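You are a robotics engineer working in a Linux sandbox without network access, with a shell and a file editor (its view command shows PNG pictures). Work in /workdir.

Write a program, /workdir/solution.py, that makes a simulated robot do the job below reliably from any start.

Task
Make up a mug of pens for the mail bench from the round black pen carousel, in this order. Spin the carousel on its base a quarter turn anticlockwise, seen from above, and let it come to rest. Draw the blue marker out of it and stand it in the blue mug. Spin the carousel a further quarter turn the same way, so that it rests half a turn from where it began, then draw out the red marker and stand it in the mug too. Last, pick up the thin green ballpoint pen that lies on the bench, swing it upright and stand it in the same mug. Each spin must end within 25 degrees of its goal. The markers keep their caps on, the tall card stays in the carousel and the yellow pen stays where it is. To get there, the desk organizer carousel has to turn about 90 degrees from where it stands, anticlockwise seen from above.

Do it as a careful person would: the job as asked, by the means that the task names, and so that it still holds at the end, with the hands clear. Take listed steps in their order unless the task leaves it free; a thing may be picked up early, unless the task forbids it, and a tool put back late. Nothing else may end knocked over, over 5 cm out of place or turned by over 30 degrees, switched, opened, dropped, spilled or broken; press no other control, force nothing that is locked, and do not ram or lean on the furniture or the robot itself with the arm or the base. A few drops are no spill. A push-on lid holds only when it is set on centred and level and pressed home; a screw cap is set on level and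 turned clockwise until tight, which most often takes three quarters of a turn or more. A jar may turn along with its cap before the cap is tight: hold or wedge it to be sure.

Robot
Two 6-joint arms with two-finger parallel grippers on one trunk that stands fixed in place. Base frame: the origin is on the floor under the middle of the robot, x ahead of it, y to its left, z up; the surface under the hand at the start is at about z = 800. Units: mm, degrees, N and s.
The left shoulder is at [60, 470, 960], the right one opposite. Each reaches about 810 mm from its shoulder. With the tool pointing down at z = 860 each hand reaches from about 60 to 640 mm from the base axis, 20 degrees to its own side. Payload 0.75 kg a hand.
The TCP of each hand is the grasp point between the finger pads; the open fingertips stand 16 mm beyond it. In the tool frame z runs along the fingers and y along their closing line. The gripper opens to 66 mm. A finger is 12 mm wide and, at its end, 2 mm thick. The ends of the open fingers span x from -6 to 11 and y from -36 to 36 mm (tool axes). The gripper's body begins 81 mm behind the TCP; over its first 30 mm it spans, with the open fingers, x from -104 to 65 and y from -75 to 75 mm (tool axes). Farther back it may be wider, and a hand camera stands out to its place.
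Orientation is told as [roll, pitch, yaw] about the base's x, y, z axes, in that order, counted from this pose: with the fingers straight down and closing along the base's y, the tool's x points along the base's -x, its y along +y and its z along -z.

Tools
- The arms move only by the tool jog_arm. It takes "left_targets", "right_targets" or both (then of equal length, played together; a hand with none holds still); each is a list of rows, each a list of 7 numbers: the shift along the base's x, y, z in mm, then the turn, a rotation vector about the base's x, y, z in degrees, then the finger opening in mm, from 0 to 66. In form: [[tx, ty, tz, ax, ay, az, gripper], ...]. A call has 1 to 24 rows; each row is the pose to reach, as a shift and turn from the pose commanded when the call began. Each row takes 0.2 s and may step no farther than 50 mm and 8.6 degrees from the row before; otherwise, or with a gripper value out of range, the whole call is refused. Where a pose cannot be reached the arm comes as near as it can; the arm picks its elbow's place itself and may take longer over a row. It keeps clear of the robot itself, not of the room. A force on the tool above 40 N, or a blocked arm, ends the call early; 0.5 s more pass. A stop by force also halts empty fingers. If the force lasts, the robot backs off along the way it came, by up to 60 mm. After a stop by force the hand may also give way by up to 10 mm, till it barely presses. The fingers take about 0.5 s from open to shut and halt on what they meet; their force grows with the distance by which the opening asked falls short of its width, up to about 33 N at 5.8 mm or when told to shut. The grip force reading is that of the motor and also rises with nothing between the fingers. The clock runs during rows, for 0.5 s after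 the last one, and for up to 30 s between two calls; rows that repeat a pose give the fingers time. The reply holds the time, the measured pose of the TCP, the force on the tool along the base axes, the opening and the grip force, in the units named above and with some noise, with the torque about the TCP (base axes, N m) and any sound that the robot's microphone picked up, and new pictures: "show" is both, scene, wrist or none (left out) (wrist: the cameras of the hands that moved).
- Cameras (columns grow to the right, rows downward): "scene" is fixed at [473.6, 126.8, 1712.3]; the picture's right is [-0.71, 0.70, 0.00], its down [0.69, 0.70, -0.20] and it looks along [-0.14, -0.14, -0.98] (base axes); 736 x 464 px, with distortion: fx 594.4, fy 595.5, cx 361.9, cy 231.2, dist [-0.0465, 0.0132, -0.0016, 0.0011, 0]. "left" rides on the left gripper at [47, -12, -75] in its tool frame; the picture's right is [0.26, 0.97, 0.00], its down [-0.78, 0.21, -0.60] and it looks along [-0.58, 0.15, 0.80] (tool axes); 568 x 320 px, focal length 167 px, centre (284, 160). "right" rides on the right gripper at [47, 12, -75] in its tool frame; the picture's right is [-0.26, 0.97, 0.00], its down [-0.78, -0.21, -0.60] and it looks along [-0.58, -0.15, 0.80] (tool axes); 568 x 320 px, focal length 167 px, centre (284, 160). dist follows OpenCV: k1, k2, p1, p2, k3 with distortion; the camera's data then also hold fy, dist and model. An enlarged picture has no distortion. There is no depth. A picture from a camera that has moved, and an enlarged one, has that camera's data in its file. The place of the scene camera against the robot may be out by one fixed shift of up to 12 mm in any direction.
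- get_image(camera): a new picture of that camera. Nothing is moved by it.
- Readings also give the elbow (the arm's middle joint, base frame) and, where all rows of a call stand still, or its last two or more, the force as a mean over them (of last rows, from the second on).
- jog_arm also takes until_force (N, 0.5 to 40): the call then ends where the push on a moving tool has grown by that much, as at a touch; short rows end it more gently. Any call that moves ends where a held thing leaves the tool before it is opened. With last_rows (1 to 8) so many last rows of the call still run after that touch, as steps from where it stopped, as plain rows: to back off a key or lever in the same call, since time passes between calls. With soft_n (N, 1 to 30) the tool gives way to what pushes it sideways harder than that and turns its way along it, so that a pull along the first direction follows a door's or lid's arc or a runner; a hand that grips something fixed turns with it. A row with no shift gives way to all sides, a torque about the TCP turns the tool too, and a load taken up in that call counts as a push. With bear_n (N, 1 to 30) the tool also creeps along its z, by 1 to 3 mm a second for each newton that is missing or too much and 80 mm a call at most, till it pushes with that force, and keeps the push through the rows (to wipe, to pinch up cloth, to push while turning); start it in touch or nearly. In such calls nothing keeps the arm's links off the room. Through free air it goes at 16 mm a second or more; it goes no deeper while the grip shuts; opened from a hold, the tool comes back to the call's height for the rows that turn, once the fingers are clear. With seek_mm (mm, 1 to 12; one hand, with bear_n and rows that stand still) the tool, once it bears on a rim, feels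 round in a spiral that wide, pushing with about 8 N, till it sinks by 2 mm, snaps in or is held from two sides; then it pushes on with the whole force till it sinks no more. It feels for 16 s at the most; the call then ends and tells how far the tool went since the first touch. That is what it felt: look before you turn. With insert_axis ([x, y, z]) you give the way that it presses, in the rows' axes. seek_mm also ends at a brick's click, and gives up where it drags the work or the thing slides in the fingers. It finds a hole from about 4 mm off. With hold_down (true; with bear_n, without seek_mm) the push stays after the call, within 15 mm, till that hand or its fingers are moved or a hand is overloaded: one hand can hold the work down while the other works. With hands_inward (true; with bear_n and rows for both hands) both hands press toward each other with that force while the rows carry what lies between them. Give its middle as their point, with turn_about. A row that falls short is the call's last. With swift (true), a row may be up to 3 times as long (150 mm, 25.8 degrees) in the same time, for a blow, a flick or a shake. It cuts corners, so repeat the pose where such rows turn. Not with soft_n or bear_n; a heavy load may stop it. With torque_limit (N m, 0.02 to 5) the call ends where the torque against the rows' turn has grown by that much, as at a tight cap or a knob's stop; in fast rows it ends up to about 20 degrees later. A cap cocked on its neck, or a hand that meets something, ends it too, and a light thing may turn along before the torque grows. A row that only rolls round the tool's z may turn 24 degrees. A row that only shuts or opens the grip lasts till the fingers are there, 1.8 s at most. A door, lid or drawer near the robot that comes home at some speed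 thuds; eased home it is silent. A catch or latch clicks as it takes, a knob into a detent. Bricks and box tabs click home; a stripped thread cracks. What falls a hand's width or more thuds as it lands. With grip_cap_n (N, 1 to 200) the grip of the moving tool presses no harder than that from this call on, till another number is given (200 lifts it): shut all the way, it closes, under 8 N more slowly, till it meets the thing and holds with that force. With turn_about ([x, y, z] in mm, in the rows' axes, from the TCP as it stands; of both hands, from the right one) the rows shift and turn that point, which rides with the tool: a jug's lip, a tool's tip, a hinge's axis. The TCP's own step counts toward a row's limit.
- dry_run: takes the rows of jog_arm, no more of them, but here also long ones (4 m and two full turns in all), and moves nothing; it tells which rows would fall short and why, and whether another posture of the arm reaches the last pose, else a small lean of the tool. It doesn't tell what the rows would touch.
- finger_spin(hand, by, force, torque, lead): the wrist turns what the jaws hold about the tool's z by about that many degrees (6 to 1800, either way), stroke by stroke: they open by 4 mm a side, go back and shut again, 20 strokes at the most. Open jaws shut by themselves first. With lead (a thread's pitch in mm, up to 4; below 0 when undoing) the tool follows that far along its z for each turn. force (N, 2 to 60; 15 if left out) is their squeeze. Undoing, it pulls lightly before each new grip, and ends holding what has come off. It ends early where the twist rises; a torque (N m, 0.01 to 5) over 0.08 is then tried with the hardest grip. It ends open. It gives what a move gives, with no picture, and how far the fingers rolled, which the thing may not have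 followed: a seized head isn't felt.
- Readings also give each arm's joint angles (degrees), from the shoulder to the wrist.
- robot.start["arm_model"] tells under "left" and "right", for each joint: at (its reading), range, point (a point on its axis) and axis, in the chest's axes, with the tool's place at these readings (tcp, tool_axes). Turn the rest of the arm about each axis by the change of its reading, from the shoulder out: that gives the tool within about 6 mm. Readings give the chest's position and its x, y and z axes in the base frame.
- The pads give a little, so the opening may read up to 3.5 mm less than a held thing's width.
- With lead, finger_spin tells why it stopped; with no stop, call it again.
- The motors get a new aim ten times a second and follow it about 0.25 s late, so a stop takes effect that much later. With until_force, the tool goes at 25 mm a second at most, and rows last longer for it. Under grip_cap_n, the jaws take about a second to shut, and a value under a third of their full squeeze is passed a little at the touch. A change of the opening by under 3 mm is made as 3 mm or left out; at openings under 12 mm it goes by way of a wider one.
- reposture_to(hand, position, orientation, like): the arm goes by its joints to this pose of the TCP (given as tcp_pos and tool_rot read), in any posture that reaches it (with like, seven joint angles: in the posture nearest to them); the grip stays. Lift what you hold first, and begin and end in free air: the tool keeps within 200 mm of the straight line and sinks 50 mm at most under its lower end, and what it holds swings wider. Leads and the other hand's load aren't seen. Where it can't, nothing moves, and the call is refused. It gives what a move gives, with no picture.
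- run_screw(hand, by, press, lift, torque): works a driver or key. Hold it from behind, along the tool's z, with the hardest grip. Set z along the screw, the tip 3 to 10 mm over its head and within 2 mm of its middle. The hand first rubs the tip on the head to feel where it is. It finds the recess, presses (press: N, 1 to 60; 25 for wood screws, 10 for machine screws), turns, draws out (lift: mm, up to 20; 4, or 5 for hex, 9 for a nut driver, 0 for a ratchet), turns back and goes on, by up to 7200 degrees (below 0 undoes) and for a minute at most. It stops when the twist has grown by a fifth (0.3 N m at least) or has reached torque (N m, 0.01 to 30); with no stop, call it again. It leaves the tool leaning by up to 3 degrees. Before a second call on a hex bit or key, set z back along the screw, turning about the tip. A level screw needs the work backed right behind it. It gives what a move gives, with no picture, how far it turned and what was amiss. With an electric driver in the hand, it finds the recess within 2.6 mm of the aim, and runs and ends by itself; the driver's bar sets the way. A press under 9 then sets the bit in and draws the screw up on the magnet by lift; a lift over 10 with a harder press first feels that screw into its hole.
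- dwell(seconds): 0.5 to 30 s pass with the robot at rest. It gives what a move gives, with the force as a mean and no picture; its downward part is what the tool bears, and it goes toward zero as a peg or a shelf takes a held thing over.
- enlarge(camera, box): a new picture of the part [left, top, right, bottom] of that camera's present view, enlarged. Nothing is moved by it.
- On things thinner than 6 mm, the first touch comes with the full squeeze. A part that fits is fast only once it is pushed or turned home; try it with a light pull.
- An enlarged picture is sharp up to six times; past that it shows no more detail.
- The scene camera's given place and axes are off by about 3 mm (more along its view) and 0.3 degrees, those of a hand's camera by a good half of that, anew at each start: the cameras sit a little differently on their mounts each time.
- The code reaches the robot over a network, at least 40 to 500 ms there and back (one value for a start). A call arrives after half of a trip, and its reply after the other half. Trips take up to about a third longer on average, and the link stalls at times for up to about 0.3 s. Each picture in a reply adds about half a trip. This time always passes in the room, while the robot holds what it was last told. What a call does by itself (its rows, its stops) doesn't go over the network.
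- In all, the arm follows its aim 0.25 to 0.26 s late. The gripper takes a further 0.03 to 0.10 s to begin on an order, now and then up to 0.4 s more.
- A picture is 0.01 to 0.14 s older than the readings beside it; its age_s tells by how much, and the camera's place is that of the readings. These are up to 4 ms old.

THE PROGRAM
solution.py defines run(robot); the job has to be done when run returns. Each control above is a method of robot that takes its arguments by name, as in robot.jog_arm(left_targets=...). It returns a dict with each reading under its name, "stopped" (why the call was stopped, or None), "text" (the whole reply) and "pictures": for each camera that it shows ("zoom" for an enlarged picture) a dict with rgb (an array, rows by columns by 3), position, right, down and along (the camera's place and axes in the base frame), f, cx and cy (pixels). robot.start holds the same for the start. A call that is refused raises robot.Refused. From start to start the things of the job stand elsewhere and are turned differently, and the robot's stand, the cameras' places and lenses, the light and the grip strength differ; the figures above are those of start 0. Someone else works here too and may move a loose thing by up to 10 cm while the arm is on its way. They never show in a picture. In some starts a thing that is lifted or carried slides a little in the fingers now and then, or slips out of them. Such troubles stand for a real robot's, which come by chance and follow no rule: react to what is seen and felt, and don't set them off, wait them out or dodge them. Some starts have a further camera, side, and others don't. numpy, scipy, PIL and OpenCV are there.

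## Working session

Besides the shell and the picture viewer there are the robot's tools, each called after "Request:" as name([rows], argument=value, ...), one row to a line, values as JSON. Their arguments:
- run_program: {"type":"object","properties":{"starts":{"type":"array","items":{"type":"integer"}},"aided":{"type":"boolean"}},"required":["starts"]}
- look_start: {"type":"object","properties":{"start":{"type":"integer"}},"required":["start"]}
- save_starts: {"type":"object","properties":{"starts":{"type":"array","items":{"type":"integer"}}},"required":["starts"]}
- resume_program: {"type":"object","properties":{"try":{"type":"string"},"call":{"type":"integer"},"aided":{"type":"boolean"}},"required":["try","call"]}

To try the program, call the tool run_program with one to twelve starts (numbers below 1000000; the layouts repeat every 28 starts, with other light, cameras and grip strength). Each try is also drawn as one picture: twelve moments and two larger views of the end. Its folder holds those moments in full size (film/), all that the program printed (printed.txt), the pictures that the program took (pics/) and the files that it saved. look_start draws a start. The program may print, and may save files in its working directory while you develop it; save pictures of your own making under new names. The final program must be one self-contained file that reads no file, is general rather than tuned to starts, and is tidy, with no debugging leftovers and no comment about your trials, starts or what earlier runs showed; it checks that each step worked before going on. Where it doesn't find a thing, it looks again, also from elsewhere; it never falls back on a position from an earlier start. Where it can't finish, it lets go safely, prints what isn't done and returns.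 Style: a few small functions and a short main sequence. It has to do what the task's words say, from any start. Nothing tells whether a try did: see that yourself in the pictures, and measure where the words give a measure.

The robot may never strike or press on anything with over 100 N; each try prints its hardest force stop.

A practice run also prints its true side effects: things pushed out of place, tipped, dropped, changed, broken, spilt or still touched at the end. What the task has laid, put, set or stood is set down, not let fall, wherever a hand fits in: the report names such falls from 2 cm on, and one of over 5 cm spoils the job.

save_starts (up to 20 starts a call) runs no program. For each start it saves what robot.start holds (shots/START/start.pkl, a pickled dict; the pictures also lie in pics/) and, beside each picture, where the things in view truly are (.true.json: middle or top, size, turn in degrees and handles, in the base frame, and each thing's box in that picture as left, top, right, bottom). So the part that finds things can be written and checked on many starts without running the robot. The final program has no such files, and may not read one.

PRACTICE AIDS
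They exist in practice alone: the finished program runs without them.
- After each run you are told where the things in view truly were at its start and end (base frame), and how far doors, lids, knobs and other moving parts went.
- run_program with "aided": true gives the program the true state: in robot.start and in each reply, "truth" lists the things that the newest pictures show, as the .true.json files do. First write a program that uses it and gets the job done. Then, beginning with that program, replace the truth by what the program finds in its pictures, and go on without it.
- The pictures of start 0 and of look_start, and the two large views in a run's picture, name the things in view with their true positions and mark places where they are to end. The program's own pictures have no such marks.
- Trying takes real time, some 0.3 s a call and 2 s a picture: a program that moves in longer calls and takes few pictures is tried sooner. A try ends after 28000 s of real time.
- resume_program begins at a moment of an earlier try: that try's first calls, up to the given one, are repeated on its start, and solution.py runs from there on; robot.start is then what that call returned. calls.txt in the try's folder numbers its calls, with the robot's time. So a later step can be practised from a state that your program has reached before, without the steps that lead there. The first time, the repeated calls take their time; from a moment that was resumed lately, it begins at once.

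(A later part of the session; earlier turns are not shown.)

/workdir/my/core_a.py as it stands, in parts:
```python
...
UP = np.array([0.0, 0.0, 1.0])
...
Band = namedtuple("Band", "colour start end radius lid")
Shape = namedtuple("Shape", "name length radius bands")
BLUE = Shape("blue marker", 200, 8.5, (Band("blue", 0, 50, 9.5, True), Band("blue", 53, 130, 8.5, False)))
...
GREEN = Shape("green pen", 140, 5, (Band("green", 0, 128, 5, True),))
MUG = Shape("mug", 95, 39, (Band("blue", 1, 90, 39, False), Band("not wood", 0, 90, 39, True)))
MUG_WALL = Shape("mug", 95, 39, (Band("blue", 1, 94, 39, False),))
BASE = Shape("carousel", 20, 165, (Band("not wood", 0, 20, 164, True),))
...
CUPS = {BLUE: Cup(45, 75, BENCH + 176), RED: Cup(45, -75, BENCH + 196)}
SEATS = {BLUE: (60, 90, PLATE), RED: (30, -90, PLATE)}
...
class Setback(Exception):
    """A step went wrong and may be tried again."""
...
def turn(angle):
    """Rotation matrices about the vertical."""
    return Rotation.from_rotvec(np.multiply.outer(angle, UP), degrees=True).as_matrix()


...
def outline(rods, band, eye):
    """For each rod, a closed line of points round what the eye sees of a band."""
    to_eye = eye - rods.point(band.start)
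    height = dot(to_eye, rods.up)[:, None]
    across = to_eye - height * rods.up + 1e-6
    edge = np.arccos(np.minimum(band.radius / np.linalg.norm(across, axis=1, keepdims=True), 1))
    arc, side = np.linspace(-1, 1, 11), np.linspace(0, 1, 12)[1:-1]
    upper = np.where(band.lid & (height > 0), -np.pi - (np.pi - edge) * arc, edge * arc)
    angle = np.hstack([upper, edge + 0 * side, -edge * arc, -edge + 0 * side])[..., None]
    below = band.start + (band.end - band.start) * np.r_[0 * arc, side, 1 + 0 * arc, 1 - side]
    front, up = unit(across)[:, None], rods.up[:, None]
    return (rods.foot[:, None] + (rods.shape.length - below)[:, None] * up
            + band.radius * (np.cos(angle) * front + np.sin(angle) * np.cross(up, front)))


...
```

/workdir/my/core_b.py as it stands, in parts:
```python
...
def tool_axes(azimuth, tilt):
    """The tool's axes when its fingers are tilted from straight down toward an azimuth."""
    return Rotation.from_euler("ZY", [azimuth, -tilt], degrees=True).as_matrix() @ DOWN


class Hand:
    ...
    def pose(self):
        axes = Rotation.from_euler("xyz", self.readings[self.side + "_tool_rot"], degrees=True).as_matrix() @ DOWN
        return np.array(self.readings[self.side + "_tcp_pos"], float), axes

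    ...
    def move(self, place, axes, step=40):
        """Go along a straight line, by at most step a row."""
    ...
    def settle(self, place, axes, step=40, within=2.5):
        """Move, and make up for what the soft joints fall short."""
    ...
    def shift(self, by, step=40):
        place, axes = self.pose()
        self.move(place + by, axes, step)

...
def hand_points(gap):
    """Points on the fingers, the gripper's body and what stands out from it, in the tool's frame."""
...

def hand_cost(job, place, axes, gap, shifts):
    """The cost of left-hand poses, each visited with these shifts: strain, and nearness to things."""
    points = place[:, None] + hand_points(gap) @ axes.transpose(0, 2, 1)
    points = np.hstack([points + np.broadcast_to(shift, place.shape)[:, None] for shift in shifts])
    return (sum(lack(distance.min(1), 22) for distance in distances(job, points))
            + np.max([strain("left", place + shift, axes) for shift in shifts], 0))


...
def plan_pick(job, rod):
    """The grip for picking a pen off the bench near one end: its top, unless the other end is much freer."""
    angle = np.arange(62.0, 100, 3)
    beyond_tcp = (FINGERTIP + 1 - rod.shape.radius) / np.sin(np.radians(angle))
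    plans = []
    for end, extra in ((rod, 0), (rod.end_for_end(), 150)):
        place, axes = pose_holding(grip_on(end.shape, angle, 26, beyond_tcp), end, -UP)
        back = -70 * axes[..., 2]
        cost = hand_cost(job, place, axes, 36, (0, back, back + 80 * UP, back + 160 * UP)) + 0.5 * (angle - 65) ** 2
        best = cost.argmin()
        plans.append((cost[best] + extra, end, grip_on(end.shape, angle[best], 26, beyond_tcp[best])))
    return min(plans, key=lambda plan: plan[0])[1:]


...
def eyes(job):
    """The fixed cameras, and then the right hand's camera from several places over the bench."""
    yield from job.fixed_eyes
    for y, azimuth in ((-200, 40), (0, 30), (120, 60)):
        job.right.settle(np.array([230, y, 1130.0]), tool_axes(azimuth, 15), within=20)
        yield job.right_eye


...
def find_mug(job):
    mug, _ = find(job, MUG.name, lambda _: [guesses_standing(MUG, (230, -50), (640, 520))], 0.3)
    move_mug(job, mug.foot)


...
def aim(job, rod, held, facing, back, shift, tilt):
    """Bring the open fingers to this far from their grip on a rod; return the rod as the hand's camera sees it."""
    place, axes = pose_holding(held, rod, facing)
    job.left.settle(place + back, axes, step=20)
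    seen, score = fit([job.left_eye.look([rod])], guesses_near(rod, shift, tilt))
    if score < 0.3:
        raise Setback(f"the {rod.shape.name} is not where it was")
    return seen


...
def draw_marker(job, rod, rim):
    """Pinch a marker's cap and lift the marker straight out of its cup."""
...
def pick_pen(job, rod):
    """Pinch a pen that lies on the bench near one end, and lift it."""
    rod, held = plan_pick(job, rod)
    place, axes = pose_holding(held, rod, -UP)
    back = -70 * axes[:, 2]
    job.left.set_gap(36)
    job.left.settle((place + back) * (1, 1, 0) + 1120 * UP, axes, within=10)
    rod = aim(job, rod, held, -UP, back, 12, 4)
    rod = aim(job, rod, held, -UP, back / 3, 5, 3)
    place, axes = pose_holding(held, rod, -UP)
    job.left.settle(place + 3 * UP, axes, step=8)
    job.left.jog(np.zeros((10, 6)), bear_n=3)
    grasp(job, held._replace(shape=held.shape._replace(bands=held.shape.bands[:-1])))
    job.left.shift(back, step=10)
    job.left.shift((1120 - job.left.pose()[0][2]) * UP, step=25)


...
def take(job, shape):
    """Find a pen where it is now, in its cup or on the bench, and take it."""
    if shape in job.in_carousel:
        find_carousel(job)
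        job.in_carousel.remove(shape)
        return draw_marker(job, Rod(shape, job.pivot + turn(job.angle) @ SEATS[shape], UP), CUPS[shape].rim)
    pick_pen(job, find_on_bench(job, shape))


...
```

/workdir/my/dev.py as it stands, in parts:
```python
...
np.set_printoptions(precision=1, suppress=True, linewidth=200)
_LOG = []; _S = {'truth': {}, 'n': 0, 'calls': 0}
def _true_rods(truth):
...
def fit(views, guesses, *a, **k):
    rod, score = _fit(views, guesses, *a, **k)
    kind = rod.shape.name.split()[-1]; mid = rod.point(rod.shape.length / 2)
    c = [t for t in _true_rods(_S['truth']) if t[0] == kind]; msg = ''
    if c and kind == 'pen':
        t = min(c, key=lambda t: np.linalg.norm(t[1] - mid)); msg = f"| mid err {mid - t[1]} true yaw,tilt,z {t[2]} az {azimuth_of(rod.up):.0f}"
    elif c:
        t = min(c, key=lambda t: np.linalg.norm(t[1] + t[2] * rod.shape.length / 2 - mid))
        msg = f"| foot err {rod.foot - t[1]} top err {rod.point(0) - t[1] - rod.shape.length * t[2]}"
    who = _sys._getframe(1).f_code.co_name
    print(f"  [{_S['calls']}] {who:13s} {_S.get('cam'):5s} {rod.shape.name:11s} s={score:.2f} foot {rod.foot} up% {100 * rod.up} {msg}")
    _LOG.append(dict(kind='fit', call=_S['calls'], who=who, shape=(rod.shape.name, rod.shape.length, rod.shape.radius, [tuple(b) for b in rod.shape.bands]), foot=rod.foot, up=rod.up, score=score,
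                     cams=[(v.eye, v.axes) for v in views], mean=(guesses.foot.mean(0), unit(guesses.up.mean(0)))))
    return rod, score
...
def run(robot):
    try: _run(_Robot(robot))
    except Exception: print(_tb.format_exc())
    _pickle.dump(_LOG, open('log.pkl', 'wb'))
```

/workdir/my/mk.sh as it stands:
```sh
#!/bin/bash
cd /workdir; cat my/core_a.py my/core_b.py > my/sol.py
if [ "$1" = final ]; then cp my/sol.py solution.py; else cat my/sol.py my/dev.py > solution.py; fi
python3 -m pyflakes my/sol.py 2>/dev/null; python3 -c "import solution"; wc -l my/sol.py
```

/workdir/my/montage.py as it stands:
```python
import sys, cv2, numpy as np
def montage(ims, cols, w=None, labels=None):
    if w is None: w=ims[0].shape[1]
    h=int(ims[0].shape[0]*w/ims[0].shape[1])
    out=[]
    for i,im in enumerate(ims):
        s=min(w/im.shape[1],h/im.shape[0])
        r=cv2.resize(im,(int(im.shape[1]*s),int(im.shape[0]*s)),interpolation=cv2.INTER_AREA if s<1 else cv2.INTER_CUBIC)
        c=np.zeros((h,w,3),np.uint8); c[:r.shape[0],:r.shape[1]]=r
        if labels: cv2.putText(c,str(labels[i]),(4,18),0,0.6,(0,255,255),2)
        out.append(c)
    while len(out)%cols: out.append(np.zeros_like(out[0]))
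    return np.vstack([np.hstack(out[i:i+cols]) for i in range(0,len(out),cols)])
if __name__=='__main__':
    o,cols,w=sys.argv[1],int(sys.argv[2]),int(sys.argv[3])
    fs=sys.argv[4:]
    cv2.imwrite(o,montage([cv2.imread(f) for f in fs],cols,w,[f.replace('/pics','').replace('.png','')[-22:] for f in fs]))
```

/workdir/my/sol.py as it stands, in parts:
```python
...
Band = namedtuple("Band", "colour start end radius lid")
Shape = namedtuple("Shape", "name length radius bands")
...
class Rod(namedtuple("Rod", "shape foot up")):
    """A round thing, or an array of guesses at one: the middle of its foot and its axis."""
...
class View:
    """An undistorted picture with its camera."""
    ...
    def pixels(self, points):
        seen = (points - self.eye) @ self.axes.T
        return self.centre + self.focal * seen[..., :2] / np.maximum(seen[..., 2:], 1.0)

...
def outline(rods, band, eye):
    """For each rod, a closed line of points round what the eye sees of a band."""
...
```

```bash
cd /workdir && python3 - <<'E'
s=open('my/core_b.py').read()
s=s.replace('''def hand_cost(job, place, axes, gap, shifts):
    """The cost of left-hand poses, each visited with these shifts: strain, and nearness to things."""
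    points = place[:, None] + hand_points(gap) @ axes.transpose(0, 2, 1)
    points = np.hstack([points + np.broadcast_to(shift, place.shape)[:, None] for shift in shifts])
''','''def hand_cost(job, place, axes, gap, shifts, passing=()):
    """The cost of left-hand poses: strain at each of the shifts, and nearness to things there and in passing."""
    points = place[:, None] + hand_points(gap) @ axes.transpose(0, 2, 1)
    points = np.hstack([points + np.broadcast_to(shift, place.shape)[:, None] for shift in (*shifts, *passing)])
''')
s=s.replace("36, (0, back, back + 80 * UP, back + 160 * UP))","36, (0, back), (back + 80 * UP, back + 160 * UP))")
s=s.replace("job.left.settle((place + back) * (1, 1, 0) + 1120 * UP, axes, within=10)","job.left.move((place + back) * (1, 1, 0) + 1090 * UP, axes)")
s=s.replace("job.left.shift((1120 - job.left.pose()[0][2]) * UP, step=25)","job.left.shift((1090 - job.left.pose()[0][2]) * UP, step=25)")
open('my/core_b.py','w').write(s)
E
my/mk.sh
```

```text
762 my/sol.py
```

Request:
run_program(starts=[0], aided=true)

```text
start 0: the program ran to its end; ended at 234 s after 152 calls; force stops 0; side effects: marker pen was dragged, not carried; picture: runs/007_start0/film.png
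truly, at the start (base frame, mm): desk organizer carousel middle [558.0, -31.0, 900.0], turned to 0.0 degrees (shut 0.0, open 360.0); marker pen middle [590.0, 60.0, 914.0], turned -180.0 degrees; mug top [393.0, 208.0, 807.0], turned -16.0 degrees; marker pen middle [560.0, -120.0, 914.0], turned -180.0 degrees; ballpoint pen middle [315.0, 113.0, 805.0], turned 91.0 degrees; rate chart middle [499.0, -30.0, 999.0], turned 90.0 degrees; ballpoint pen middle [297.0, -105.0, 805.0], turned -180.0 degrees; marker cap middle [560.0, -120.0, 1001.0], turned -180.0 degrees; mug middle [410.0, 203.0, 847.0], turned -16.0 degrees; desk organizer middle [530.0, -30.0, 810.0], turned 90.0 degrees; marker cap middle [590.0, 60.0, 1001.0], turned -180.0 degrees; parcel middle [600.0, -290.0, 830.0], turned -94.0 degrees; envelope middle [370.0, -500.0, 801.0], turned 90.0 degrees; clipped report middle [590.0, 310.0, 801.0], turned -180.0 degrees
truly, at the end (base frame, mm): desk organizer carousel middle [502.0, -27.0, 900.0], turned to 176.2 degrees (shut 0.0, open 360.0); marker pen middle [412.0, 214.0, 886.0], turned -25.0 degrees; mug top [393.0, 208.0, 807.0], turned -16.0 degrees; marker pen middle [506.0, 62.0, 914.0], turned -4.0 degrees; ballpoint pen middle [315.0, 113.0, 805.0], turned 91.0 degrees; envelope middle [370.0, -500.0, 801.0], turned 90.0 degrees; marker cap middle [456.0, 225.0, 960.0], turned -25.0 degrees; ballpoint pen middle [297.0, -105.0, 805.0], turned -180.0 degrees; envelope middle [370.0, 600.0, 801.0], turned 90.0 degrees; weighing dish middle [390.0, -700.0, 821.0], turned 90.0 degrees
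truly, parts that move: desk organizer carousel turns from 0 (shut) to 360 (open) degrees: 0 at the start, 0 to 176.2 on the way, 176.2 at the end; postage meter ink cover turns from 0 (shut) to 100 (open) degrees: -0 at the start, -0 to -0 on the way, -0 at the end; postage meter start key slides from 0 (shut) to 3 (open) mm: -0 at the start, -0 to -0 on the way, -0 at the end; postage meter funds key slides from 0 (shut) to 3 (open) mm: -0 at the start, -0 to -0 on the way, -0 at the end; label printer print key slides from 0 (shut) to 3 (open) mm: -0 at the start, -0 to -0 on the way, -0 at the end; postage meter zero key slides from 0 (shut) to 3 (open) mm: -0 at the start, -0 to -0 on the way, -0 at the end
6 -173. ]
  [123] find          right red marker  s=0.24 foot [326.4  74.2 808.5] up% [-35.2  93.6   0. ] | foot err [ -41.  -128.6   -2.5] top err [-212.7   33.3 -173. ]
  [124] jog right f=32 stopped=None ["right joints allow a turn about the tool's z of: [130.0, -210.0]"]
  [125] <genexpr>     right red marker  s=0.24 foot [456.5 189.8 808.5] up% [99.8  5.6  0. ] | foot err [ 89.1 -13.   -2.5] top err [ 187.4  -27.2 -173. ]
  [126] find          right red marker  s=0.22 foot [457.  196.9 808.5] up% [100.   0.   0.] | foot err [89.7 -5.9 -2.5] top err [ 188.3  -31.2 -173. ]
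Moving the red marker: the right hand cannot get to [ 230.  120. 1130.].
  [135] <genexpr>     scene mug         s=0.42 foot [390.1 210.2 800. ] up% [  0.   0. 100.] | foot err [-2.9  2.2  0. ] top err [-2.9  2.2  0. ]
  [136] find          scene mug         s=0.34 foot [390.6 209.1 800. ] up% [  0.   0. 100.] | foot err [-2.4  1.1  0. ] top err [-2.4  1.1  0. ]
  [137] <genexpr>     scene red marker  s=0.10 foot [667.9 -19.3 808.5] up% [-92.9  37.1   0. ] | foot err [ 300.5 -222.1   -2.5] top err [  13.4 -173.3 -173. ]
  [138] find          scene red marker  s=0.08 foot [671.5 -18.6 808.5] up% [-93.5  35.4   0. ] | foot err [ 304.2 -221.4   -2.5] top err [  15.7 -175.9 -173. ]
  [140] <genexpr>     right red marker  s=0.18 foot [386.1 138.1 808.5] up% [85.2 52.4  0. ] | foot err [ 18.7 -64.8  -2.5] top err [  87.7   14.6 -173. ]
  [141] find          right red marker  s=0.12 foot [389.7 131.2 808.5] up% [81.3 58.3  0. ] | foot err [ 22.3 -71.6  -2.5] top err [  83.4   19.5 -173. ]
  [142] jog right f=32 stopped=None ["right joints allow a turn about the tool's z of: [130.0, -210.0]"]
  [143] <genexpr>     right red marker  s=0.27 foot [332.7 436.6 808.5] up% [ 19.7 -98.    0. ] | foot err [-34.6 233.8  -2.5] top err [ -96.6   12.3 -173. ]
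  [144] find          right red marker  s=0.26 foot [328.3 431.5 808.5] up% [ 19.8 -98.    0. ] | foot err [-39.1 228.7  -2.5] top err [-100.9    7.3 -173. ]
Moving the red marker: the right hand cannot get to [ 230.  120. 1130.].
Traceback (most recent call last):
  File "solution.py", line 832, in run
    try: _run(_Robot(robot))
         ~~~~^^^^^^^^^^^^^^^
  File "solution.py", line 761, in run
    transfer(job, RED)
    ~~~~~~~~^^^^^^^^^^
  File "solution.py", line 820, in g
    r = f(*a, **k)
  File "solution.py", line 749, in transfer
    raise GiveUp(f"the {shape.name} is not in the mug")
<run_path>.GiveUp: the red marker is not in the mug
```

```bash
cd /workdir && cut -c1-230 runs/007_start0/printed.txt | head -90
```

```text
  [5] <genexpr>     scene carousel    s=0.85 foot [529.6 -31.5 800. ] up% [  0.   0. 100.] 
  [6] find          scene carousel    s=0.78 foot [529.5 -32.2 800. ] up% [  0.   0. 100.] 
  [7] angle 1 s=3.32 true [0.0]
  [7] t=8.9 >spin
  [8] <genexpr>     scene carousel    s=0.85 foot [529.6 -31.5 800. ] up% [  0.   0. 100.] 
  [9] find          scene carousel    s=0.78 foot [529.5 -32.2 800. ] up% [  0.   0. 100.] 
  [10] angle 1 s=3.32 true [0.0]
  [10] t=8.9 >push_round
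  [26] <genexpr>     scene carousel    s=0.81 foot [529.4 -31.6 800. ] up% [  0.   0. 100.] 
  [27] find          scene carousel    s=0.77 foot [529.3 -32.1 800. ] up% [  0.   0. 100.] 
  [28] angle 89 s=3.38 true [88.5]
  [28] t=46.7 >transfer
  [29] <genexpr>     scene mug         s=0.45 foot [390.1 210.2 800. ] up% [  0.   0. 100.] | foot err [-2.9  2.2  0. ] top err [-2.9  2.2  0. ]
  [30] find          scene mug         s=0.37 foot [390.6 209.1 800. ] up% [  0.   0. 100.] | foot err [-2.4  1.1  0. ] top err [-2.4  1.1  0. ]
  [31] <genexpr>     scene carousel    s=0.81 foot [529.1 -31.3 800. ] up% [  0.   0. 100.] 
  [32] find          scene carousel    s=0.76 foot [529.3 -32.1 800. ] up% [  0.   0. 100.] 
  [33] angle 89 s=3.38 true [88.5]
  [33] t=46.7 >draw_marker
  [33] t=46.7 >plan_draw
       [(array([163.1,   0. ,  76.1]), array([-90.6,  -0. , -42.3])), -70]
  [38] aim           left  blue marker s=0.44 foot [433.3  34.8 826.3] up% [ 3.  -4.1 99.9] | foot err [-8.7  2.8  0.3] top err [-2.7 -5.4  0. ]
  [41] aim           left  blue marker s=0.44 foot [435.1  32.1 824.2] up% [ 3.1 -2.1 99.9] | foot err [-6.9  0.1 -1.8] top err [-0.7 -4.1 -1.9]
  [42] t=67.1 >grasp
       gap 16.5 tcp [440.8, 27.8, 1004.8] J [40.4, 18.6, 0.0, 97.1, 80.5, 27.0, -92.7]
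  [43] t=69.1 <grasp 
        marker [441.  33. 826.] [ -1.1  -1.1 100. ] 
        marker [621.  -2. 826.] [  0.   0. 100.] 
        mug [393. 208. 800.] [  0.   0. 100.] 
        pen [315. 113. 805.] [ 91.   0. 800.]
  [45] t=74.2 >stand_in_mug
  [46] check_grip    left  blue marker s=0.61 foot [ 445.4   18.6 1005.8] up% [-2.2  3.3 99.9] | foot err [ 1.4  0.6 -7.3] top err [ 1.7 -2.  -7.2]
  [46] t=74.2 >plan_stand
       [(array([378.9, 208.2, 810. ]), array([29.3,  4.8, 95.5])), 0]
  [50] view_of_mug   right mug         s=0.75 foot [408.5 216.1 778.1] up% [ 1.1  7.2 99.7] | foot err [ 15.5   8.1 -21.9] top err [ 16.6  14.9 -22.2]
  [51] check_grip    left  blue marker s=0.66 foot [ 390.3  208.4 1027.7] up% [26.4  4.7 96.3] | foot err [ 8.6  9.5 -8.4] top err [ 3.9  2.8 -6.6]
  [56] view_of_mug   right mug         s=0.85 foot [409.8 219.1 777. ] up% [ 2.4  6.3 99.8] | foot err [ 16.8  11.1 -23. ] top err [ 19.1  17.  -23.2]
  [56] stand_in_mug  right blue marker s=0.65 foot [377.1 200.7 974.7] up% [23.6  4.4 97.1] | foot err [ 0.5  2.8 13.9] top err [-14.5  -6.9  18.9]
  [59] view_of_mug   right mug         s=0.83 foot [409.6 218.4 776.8] up% [ 3.1  7.6 99.7] | foot err [ 16.6  10.4 -23.2] top err [ 19.5  17.5 -23.5]
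  [59] stand_in_mug  right blue marker s=0.65 foot [382.6 205.7 915.7] up% [29.3  5.  95.5] | foot err [-1.1 -0.2 10.6] top err [-13.7  -8.5  15.5]
  [62] view_of_mug   right mug         s=0.83 foot [410.5 220.2 775.1] up% [ 3.4  7.3 99.7] | foot err [ 17.5  12.2 -24.9] top err [ 20.8  19.1 -25.2]
  [62] stand_in_mug  right blue marker s=0.64 foot [383.6 206.6 921.4] up% [29.2  5.2 95.5] | foot err [-2.7 -1.2 12.1] top err [-16.3  -9.4  17.5]
  [69] t=109.6 >let_go 
        marker [365.5 203.9 811.1] [47.2 11.5 87.4] 
        marker [621.  -2. 826.] [  0.   0. 100.] 
        mug [393. 208. 800.] [  0.   0. 100.] 
        pen [315. 113. 805.] [ 91.   0. 800.]
  [71] t=113.8 <let_go 
        marker [367.4 202.8 811. ] [50.7 12.7 85.3] 
        marker [621.  -2. 826.] [  0.   0. 100.] 
        mug [393. 208. 800.] [  0.   0. 100.] 
        pen [315. 113. 805.] [ 91.   0. 800.]
  [73] t=119.5 >look_into_mug
  [75] view_of_mug   right mug         s=0.76 foot [412.4 221.5 772.6] up% [ 3.1  7.4 99.7] | foot err [ 19.4  13.5 -27.4] top err [ 22.3  20.6 -27.7]
  [75] look_into_mug right blue marker s=0.74 foot [396.4 236.3 807. ] up% [34.4 -4.6 93.8] | foot err [29.  33.5 -4. ] top err [-3.5 -1.  13.1]
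  [77] t=126.1 <transfer 
        marker [367.4 202.8 811. ] [50.7 12.7 85.3] 
        mug [393. 208. 800.] [  0.   0. 100.] 
        pen [315. 113. 805.] [ 91.   0. 800.]
  [77] t=126.1 >spin
  [78] <genexpr>     scene carousel    s=0.81 foot [529.4 -31.6 800. ] up% [  0.   0. 100.] 
  [79] find          scene carousel    s=0.76 foot [529.3 -32.1 800. ] up% [  0.   0. 100.] 
  [80] angle 90 s=2.56 true [88.5]
  [80] t=126.1 >push_round
  [96] <genexpr>     scene carousel    s=0.77 foot [529.9 -31.5 800. ] up% [  0.   0. 100.] 
  [97] find          scene carousel    s=0.71 foot [529.9 -32.1 800. ] up% [  0.   0. 100.] 
  [98] angle 176 s=2.30 true [176.2]
  [98] t=160.6 >transfer
  [99] <genexpr>     scene mug         s=0.42 foot [390.1 210.2 800. ] up% [  0.   0. 100.] | foot err [-2.9  2.2  0. ] top err [-2.9  2.2  0. ]
  [100] find          scene mug         s=0.34 foot [390.6 209.1 800. ] up% [  0.   0. 100.] | foot err [-2.4  1.1  0. ] top err [-2.4  1.1  0. ]
  [101] <genexpr>     scene carousel    s=0.77 foot [529.9 -31.5 800. ] up% [  0.   0. 100.] 
  [102] find          scene carousel    s=0.70 foot [529.5 -32.2 800. ] up% [  0.   0. 100.] 
  [103] angle 175 s=2.16 true [176.2]
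  [103] t=160.6 >draw_marker
  [103] t=160.6 >plan_draw
       [(array([173.1,   0. ,  80.7]), array([-90.6,  -0. , -42.3])), -65]
  [108] aim           left  red marker  s=0.31 foot [502.9  46.6 825.2] up% [ 0.4  4.7 99.9] | foot err [ -3.1 -15.4  -0.8] top err [-2.4 -6.  -1.1]
  [111] aim           left  red marker  s=0.29 foot [508.6  47.3 826. ] up% [-0.7  3.8 99.9] | foot err [  2.6 -14.7  -0. ] top err [ 1.3 -7.  -0.2]
Moving the red marker: the red marker is not where it was.
  [117] <genexpr>     scene mug         s=0.42 foot [390.1 210.2 800. ] up% [  0.   0. 100.] | foot err [-2.9  2.2  0. ] top err [-2.9  2.2  0. ]
  [118] find          scene mug         s=0.34 foot [390.6 209.1 800. ] up% [  0.   0. 100.] | foot err [-2.4  1.1  0. ] top err [-2.4  1.1  0. ]
  [119] <genexpr>     scene red marker  s=0.10 foot [691.6 -35.4 808.5] up% [-87.9  47.8   0. ] | foot err [ 324.2 -238.2   -2.5] top err [  47.1 -168.1 -173. ]
  [120] find          scene red marker  s=0.10 foot [694.2 -35.  808.5] up% [-88.8  46.    0. ] | foot err [ 326.9 -237.9   -2.5] top err [  47.9 -171.2 -173. ]
  [122] <genexpr>     right red marker  s=0.25 foot [333.3  74.  808.5] up% [-35.7  93.4   0. ] | foot err [ -34.1 -128.9   -2.5] top err [-206.9   32.6 -173. ]
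  [123] find          right red marker  s=0.24 foot [326.4  74.2 808.5] up% [-35.2  93.6   0. ] | foot err [ -41.  -128.6   -2.5] top err [-212.7   33.3 -173. ]
  [124] jog right f=32 stopped=None ["right joints allow a turn about the tool's z of: [130.0, -210.0]"]
  [125] <genexpr>     right red marker  s=0.24 foot [456.5 189.8 808.5] up% [99.8  5.6  0. ] | foot err [ 89.1 -13.   -2.5] top err [ 187.4  -27.2 -173. ]
  [126] find          right red marker  s=0.22 foot [457.  196.9 808.5] up% [100.   0.   0.] | foot err [89.7 -5.9 -2.5] top err [ 188.3  -31.2 -173. ]
Moving the red marker: the right hand cannot get to [ 230.  120. 1130.].
  [135] <genexpr>     scene mug         s=0.42 foot [390.1 210.2 800. ] up% [  0.   0. 100.] | foot err [-2.9  2.2  0. ] top err [-2.9  2.2  0. ]
  [136] find          scene mug         s=0.34 foot [390.6 209.1 800. ] up% [  0.   0. 100.] | foot err [-2.4  1.1  0. ] top err [-2.4  1.1  0. ]
```

View /workdir/runs/007_start0/film.png

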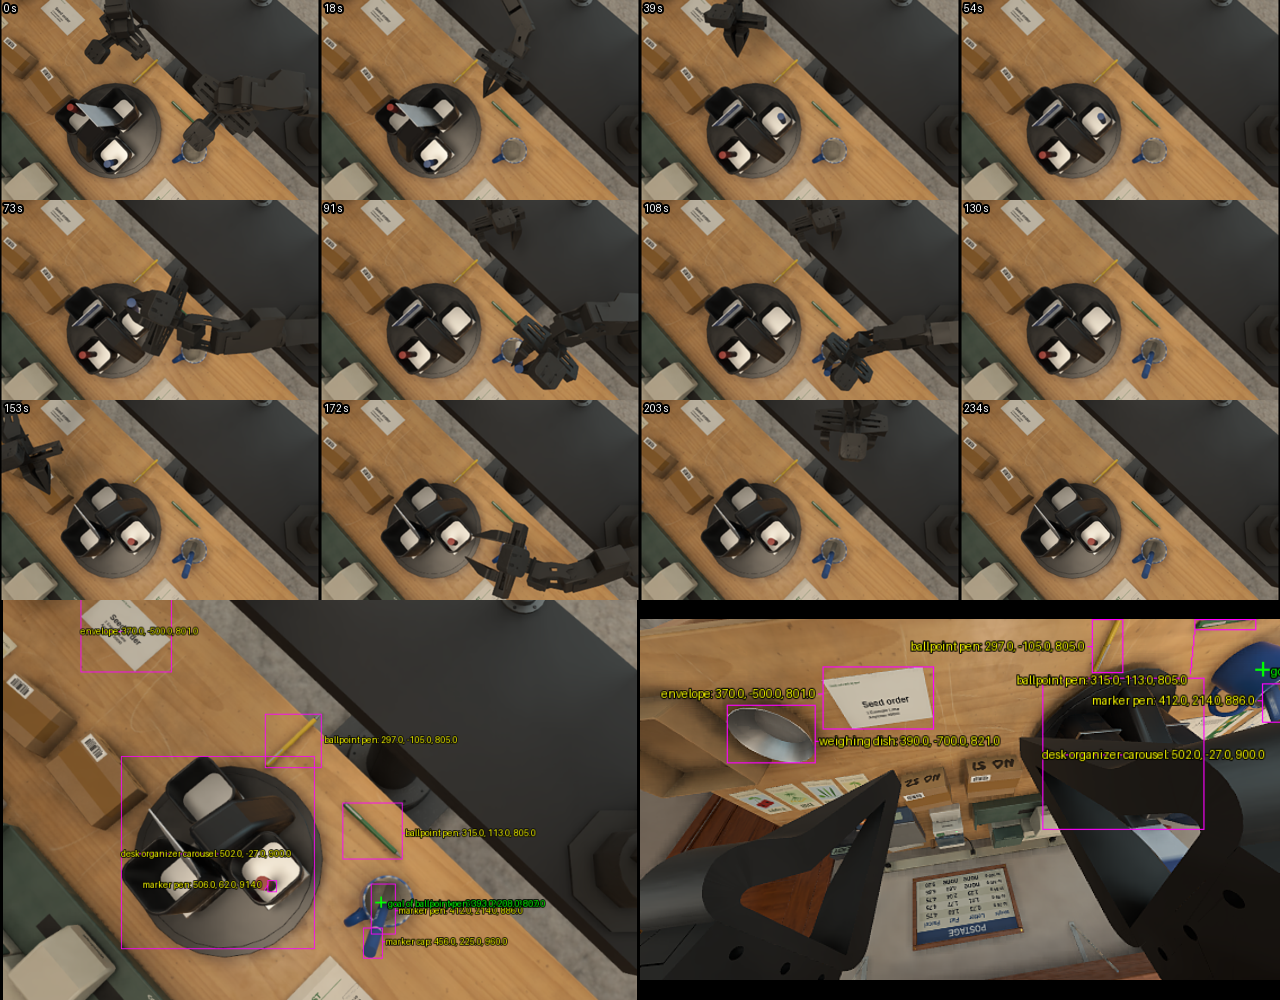

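```bash
cd /workdir && cat > my/ov.py <<'E'
import sys,pickle; sys.path.insert(0,'/workdir/my')
from sol import *
from montage import montage
def load(run):
    import glob
    L=pickle.load(open(glob.glob(f'/workdir/runs/{run}*/log.pkl')[0],'rb'))
    for e in L:
        if e['kind']=='pic': e['pic']['rgb']=cv2.imdecode(e['pic']['rgb'],1)
    return L
def shape_of(e): n,l,r,b=e['shape']; return Shape(n,l,r,tuple(Band(*x) for x in b))
def draw(im,view,rod,col):
    r=Rod(rod.shape,rod.foot[None],rod.up[None])
    for b in rod.shape.bands:
        px=view.pixels(outline(r,b,view.eye))[0]-0.5
        cv2.polylines(im,[np.round(np.clip(px,-3000,3000)*16).astype(np.int32)],True,col,1,cv2.LINE_AA,4)
if __name__=='__main__':
    L=load(sys.argv[1]); calls=[int(a) for a in sys.argv[3:]]; ims=[];labels=[]
    for e in L:
        if e['kind']=='pic' and (e['call'] in calls or not calls):
            im=e['pic']['rgb'][...,::-1].copy(); v=View(e['pic']); lab=f"{e['call']} {e['cam']}"
            for f in L:
                if f['kind']=='fit' and f['call']==e['call']:
                    v.eye,v.axes=f['cams'][0]; draw(im,v,Rod(shape_of(f),f['foot'],f['up']),(0,255,255)); lab+=f" {f['score']:.2f}"
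            ims.append(im); labels.append(lab)
    cols=int(sys.argv[2]); ims[0]=cv2.copyMakeBorder(ims[0],0,max(0,int(ims[0].shape[1]*0.62)-ims[0].shape[0]),0,0,0)
    cv2.imwrite('/tmp/ov.png',montage(ims,cols,1800//cols,labels))
E
python3 my/ov.py 007 3 30 38 41 46 50 56 62 75 108 111 100 103
```

```text
(no output)
```

View /tmp/ov.png

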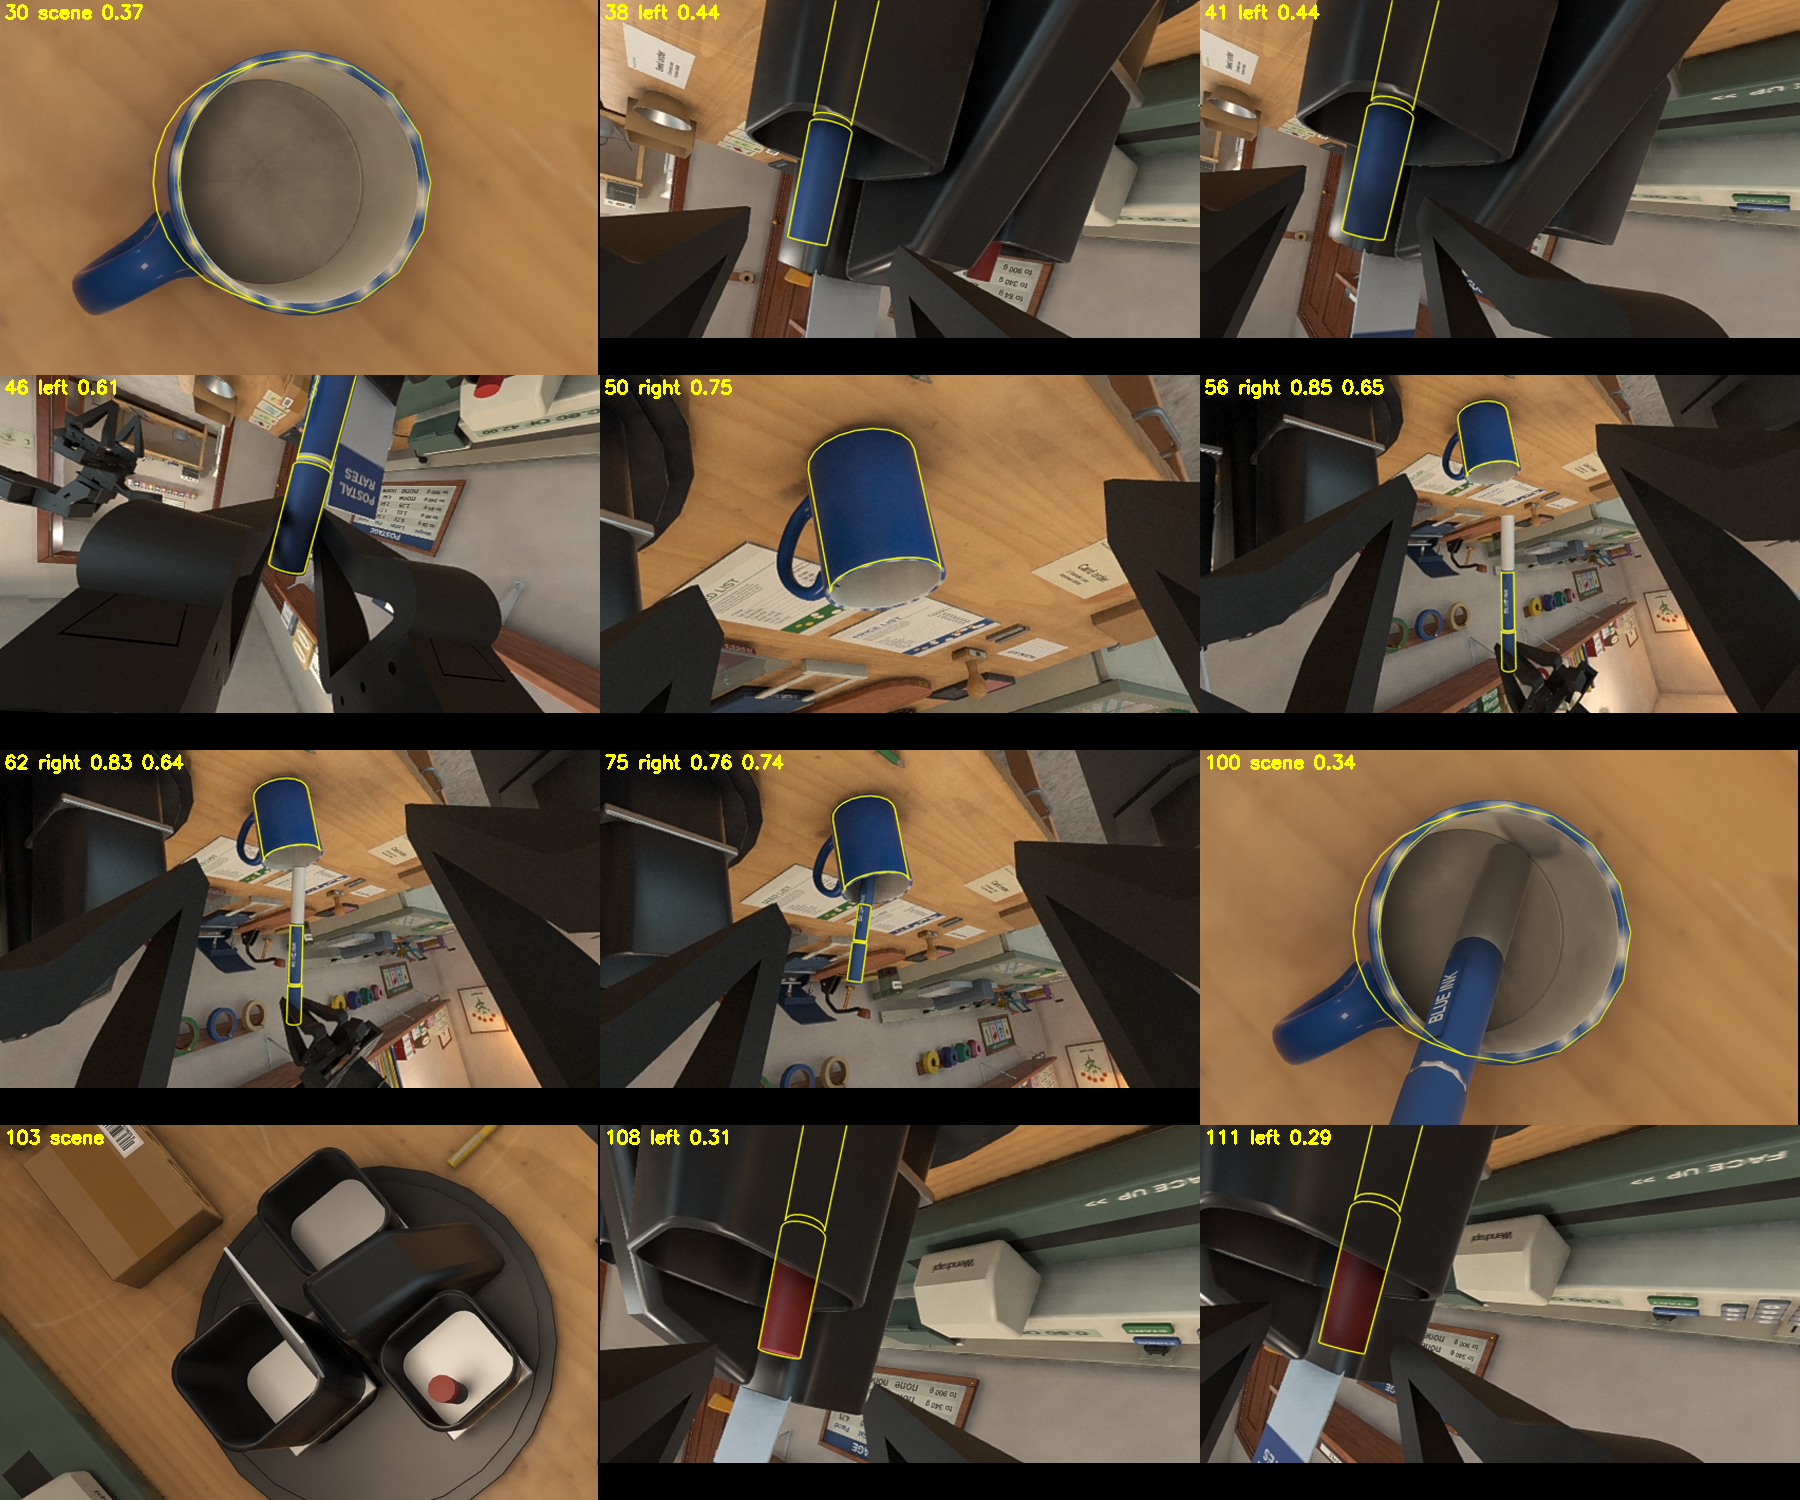

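```bash
cd /workdir && python3 - <<'E'
s=open('my/core_a.py').read()
s=s.replace('Shape = namedtuple("Shape", "name length radius bands")','Shape = namedtuple("Shape", "name length radius bands taper", defaults=[0])')
s=s.replace('''            + band.radius * (np.cos(angle)''','''            + (band.radius - rods.shape.taper * below)[:, None] * (np.cos(angle)''')
s=s.replace('Band("not wood", 0, 90, 39, True)))','Band("not wood", 0, 90, 39, True)), 0.03)').replace('(Band("blue", 1, 94, 39, False),))','(Band("blue", 1, 94, 39, False),), 0.03)')
open('my/core_a.py','w').write(s)
s=open('my/core_b.py').read()
s=s.replace("for y, azimuth in ((-200, 40), (0, 30), (120, 60)):\n        job.right.settle(np.array([230, y, 1130.0]), tool_axes(azimuth, 15), within=20)","for y, azimuth in ((-200, 40), (-60, 30), (40, 60)):\n        job.right.settle(np.array([230, y, 1080.0]), tool_axes(azimuth, 25), within=20)")
s=s.replace('''    if score < 0.3:
        raise Setback(f"the {rod.shape.name} is not where it was")''','''    if score < 0.18:
        raise Setback(f"the {rod.shape.name} is not where it was")''')
s=s.replace('''        job.in_carousel.remove(shape)
        return draw_marker(job, Rod(shape, job.pivot + turn(job.angle) @ SEATS[shape], UP), CUPS[shape].rim)
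''','''        draw_marker(job, Rod(shape, job.pivot + turn(job.angle) @ SEATS[shape], UP), CUPS[shape].rim)
        return job.in_carousel.remove(shape)
''')
s=s.replace("(230, -50), (640, 520))], 0.3)","(230, -50), (640, 520))], 0.25)")
open('my/core_b.py','w').write(s)
s=open('my/dev.py').read()
s=s.replace("[tuple(b) for b in rod.shape.bands])","[tuple(b) for b in rod.shape.bands], rod.shape.taper)")
s=s.replace("    except Exception: print(_tb.format_exc())\n","    except Exception: print(_tb.format_exc())\n    print('\\n'.join(_SUM + [' ' * 200] * 8))\n")
s=s.replace("_LOG = [];","_SUM = []; _LOG = [];")
open('my/dev.py','w').write(s)
s=open('my/ov.py').read()
s=s.replace("n,l,r,b=e['shape']; return Shape(n,l,r,tuple(Band(*x) for x in b))","n,l,r,b,*t=e['shape']; return Shape(n,l,r,tuple(Band(*x) for x in b),*t)")
open('my/ov.py','w').write(s)
E
my/mk.sh
```

```text
762 my/sol.py
```

Request:
run_program(starts=[0,2], aided=true)

```text
start 0: the program ran to its end; ended at 426 s after 257 calls; force stops 0; side effects: none; picture: runs/008_start0/film.png
truly, at the start (base frame, mm): desk organizer carousel middle [558.0, -31.0, 900.0], turned to 0.0 degrees (shut 0.0, open 360.0); marker pen middle [590.0, 60.0, 914.0], turned -180.0 degrees; mug top [393.0, 208.0, 807.0], turned -16.0 degrees; marker pen middle [560.0, -120.0, 914.0], turned -180.0 degrees; ballpoint pen middle [315.0, 113.0, 805.0], turned 91.0 degrees; rate chart middle [499.0, -30.0, 999.0], turned 90.0 degrees; ballpoint pen middle [297.0, -105.0, 805.0], turned -180.0 degrees; marker cap middle [560.0, -120.0, 1001.0], turned -180.0 degrees; mug middle [410.0, 203.0, 847.0], turned -16.0 degrees; desk organizer middle [530.0, -30.0, 810.0], turned 90.0 degrees;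 marker cap middle [590.0, 60.0, 1001.0], turned -180.0 degrees; parcel middle [600.0, -290.0, 830.0], turned -94.0 degrees; envelope middle [370.0, -500.0, 801.0], turned 90.0 degrees; clipped report middle [590.0, 310.0, 801.0], turned -180.0 degrees
truly, at the end (base frame, mm): desk organizer carousel middle [502.0, -27.0, 900.0], turned to 176.3 degrees (shut 0.0, open 360.0); marker pen middle [412.0, 221.0, 887.0], turned -8.0 degrees; mug top [393.0, 209.0, 807.0], turned -12.0 degrees; marker pen middle [397.0, 186.0, 889.0], turned 23.0 degrees; ballpoint pen middle [370.0, 151.0, 863.0], turned -133.0 degrees; envelope middle [370.0, -500.0, 801.0], turned 90.0 degrees; marker cap middle [435.0, 259.0, 963.0], turned -8.0 degrees; ballpoint pen middle [297.0, -105.0, 805.0], turned -180.0 degrees; weighing dish middle [390.0, -700.0, 821.0], turned 90.0 degrees; envelope middle [370.0, 600.0, 801.0], turned 90.0 degrees; marker cap middle [426.0, 157.0, 965.0], turned 23.0 degrees
truly, parts that move: desk organizer carousel turns from 0 (shut) to 360 (open) degrees: 0 at the start, 0 to 176.5 on the way, 176.3 at the end; postage meter ink cover turns from 0 (shut) to 100 (open) degrees: -0 at the start, -0 to -0 on the way, -0 at the end; postage meter start key slides from 0 (shut) to 3 (open) mm: -0 at the start, -0 to -0 on the way, -0 at the end; postage meter funds key slides from 0 (shut) to 3 (open) mm: -0 at the start, -0 to -0 on the way, -0 at the end; label printer print key slides from 0 (shut) to 3 (open) mm: -0 at the start, -0 to -0 on the way, -0 at the end; postage meter zero key slides from 0 (shut) to 3 (open) mm: -0 at the start, -0 to -0 on the way, -0 at the end; bench stapler arm turns from 0 (shut) to 32 (open) degrees: -0 at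 the start, -0 to -0 on the way, -0 at the end
133.   65.  800.]
  [252] t=417.4 >look_into_mug
  [254] view_of_mug   right mug         s=0.71 foot [404.6 210.1 782.7] up% [ 3.   6.6 99.7] | foot err [ 11.6   1.1 -17.3] top err [ 14.4   7.4 -17.5]
  [254] look_into_mug right blue marker s=0.74 foot [400.3 202.2 807. ] up% [16.5 33.9 92.6] | foot err [11.3 19.2 -4. ] top err [-8.   0.7  8.5]
  [254] look_into_mug right red marker  s=0.67 foot [374.5 222.3 807. ] up% [ 35.1 -29.   89. ] | foot err [ 7.   6.8 -4.6] top err [10.1 15.9 -2.5]
  [254] look_into_mug right green pen   s=0.74 foot [441.9 243.7 807. ] up% [-35.2 -46.6  81.2] | mid err [47.3 60.1  0.8] true yaw,tilt,z [-133.   65.  800.] az -127
  [257] t=425.6 <transfer 
        marker [389. 183. 811.] [26.1 43.2 86.3] 
        marker [367.4 215.6 811.6] [ 33.6 -33.6  88. ] 
        mug [393. 209. 800.] [  0.   0. 100.] 
        pen [370. 151. 863.] [-133.   65.  800.]

start 2: the program ran to its end; ended at 286 s after 187 calls; force stops 3, the hardest at 57 N; side effects: none; picture: runs/008_start2/film.png
truly, at the start (base frame, mm): desk organizer carousel middle [608.0, -31.0, 900.0], turned to 0.0 degrees (shut 0.0, open 360.0); marker pen middle [640.0, 60.0, 914.0], turned 180.0 degrees; mug top [458.0, 300.0, 807.0], turned -74.0 degrees; ballpoint pen middle [379.0, 166.0, 805.0], turned -177.0 degrees; ballpoint pen middle [347.0, -105.0, 805.0], turned -180.0 degrees; mug middle [463.0, 283.0, 847.0], turned -74.0 degrees; rate chart middle [549.0, -30.0, 999.0], turned 90.0 degrees; marker cap middle [610.0, -120.0, 1001.0], turned 180.0 degrees; marker cap middle [640.0, 60.0, 1001.0], turned 180.0 degrees; desk organizer middle [580.0, -30.0, 810.0], turned 90.0 degrees; clipped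 report middle [640.0, 310.0, 801.0], turned -180.0 degrees; mail bench middle drawer middle [491.0, 0.0, 675.0], slid to 0.0 (shut 0.0, open 357.0); parcel middle [650.0, -290.0, 830.0], turned -94.0 degrees
truly, at the end (base frame, mm): desk organizer carousel middle [552.0, -28.0, 900.0], turned to 176.7 degrees (shut 0.0, open 360.0); marker pen middle [476.0, 290.0, 886.0], turned -45.0 degrees; mug top [458.0, 300.0, 807.0], turned -74.0 degrees; marker pen middle [480.0, 307.0, 888.0], turned 63.0 degrees; ballpoint pen middle [379.0, 166.0, 805.0], turned -177.0 degrees; envelope middle [420.0, -500.0, 801.0], turned 90.0 degrees; marker cap middle [519.0, 295.0, 965.0], turned 65.0 degrees; marker cap middle [519.0, 276.0, 961.0], turned -45.0 degrees; ballpoint pen middle [347.0, -105.0, 805.0], turned -180.0 degrees
truly, parts that move: desk organizer carousel turns from 0 (shut) to 360 (open) degrees: 0 at the start, 0 to 176.7 on the way, 176.7 at the end; mail bench middle drawer slides from 0 (shut) to 357 (open) mm: 0 at the start, 0 to 0 on the way, 0 at the end; mail bench left drawer slides from 0 (shut) to 357 (open) mm: 0 at the start, 0 to 0 on the way, 0 at the end; postage meter ink cover turns from 0 (shut) to 100 (open) degrees: -0 at the start, -0 to -0 on the way, -0 at the end; postage meter start key slides from 0 (shut) to 3 (open) mm: -0 at the start, -0 to -0 on the way, -0 at the end; postage meter zero key slides from 0 (shut) to 3 (open) mm: -0 at the start, -0 to -0 on the way, -0 at the end; postage meter nine key slides from 0 (shut) to 3 (open) mm: -0 at the start, -0 to -0 on the way, -0 at the end; postage meter funds key slides from 0 (shut) to 3 (open) mm: -0 at the start, -0 to -0 on the way, -0 at the end
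 of: [70.0, -270.0]", 'head pan, tilt: [-10.4, 42.6]', 'stops so far: 3, the hardest at 57 N', 'stopped in row 6 (left hand): the force on the tool passed its limit at 56 N (the readings are from after the stop); the commanded pose is now the measured one']
Moving the green pen: the left arm stopped: stopped in row 6 (left hand): the force on the tool passed its limit at 56 N (the readings are from after the stop); the commanded pose is now the measured one.
Traceback (most recent call last):
  File "solution.py", line 832, in run
    try: _run(_Robot(robot))
         ~~~~^^^^^^^^^^^^^^^
  File "solution.py", line 762, in run
    transfer(job, GREEN)
    ~~~~~~~~^^^^^^^^^^^^
  File "solution.py", line 820, in g
    r = f(*a, **k)
  File "solution.py", line 749, in transfer
    raise GiveUp(f"the {shape.name} is not in the mug")
<run_path>.GiveUp: the green pen is not in the mug
```

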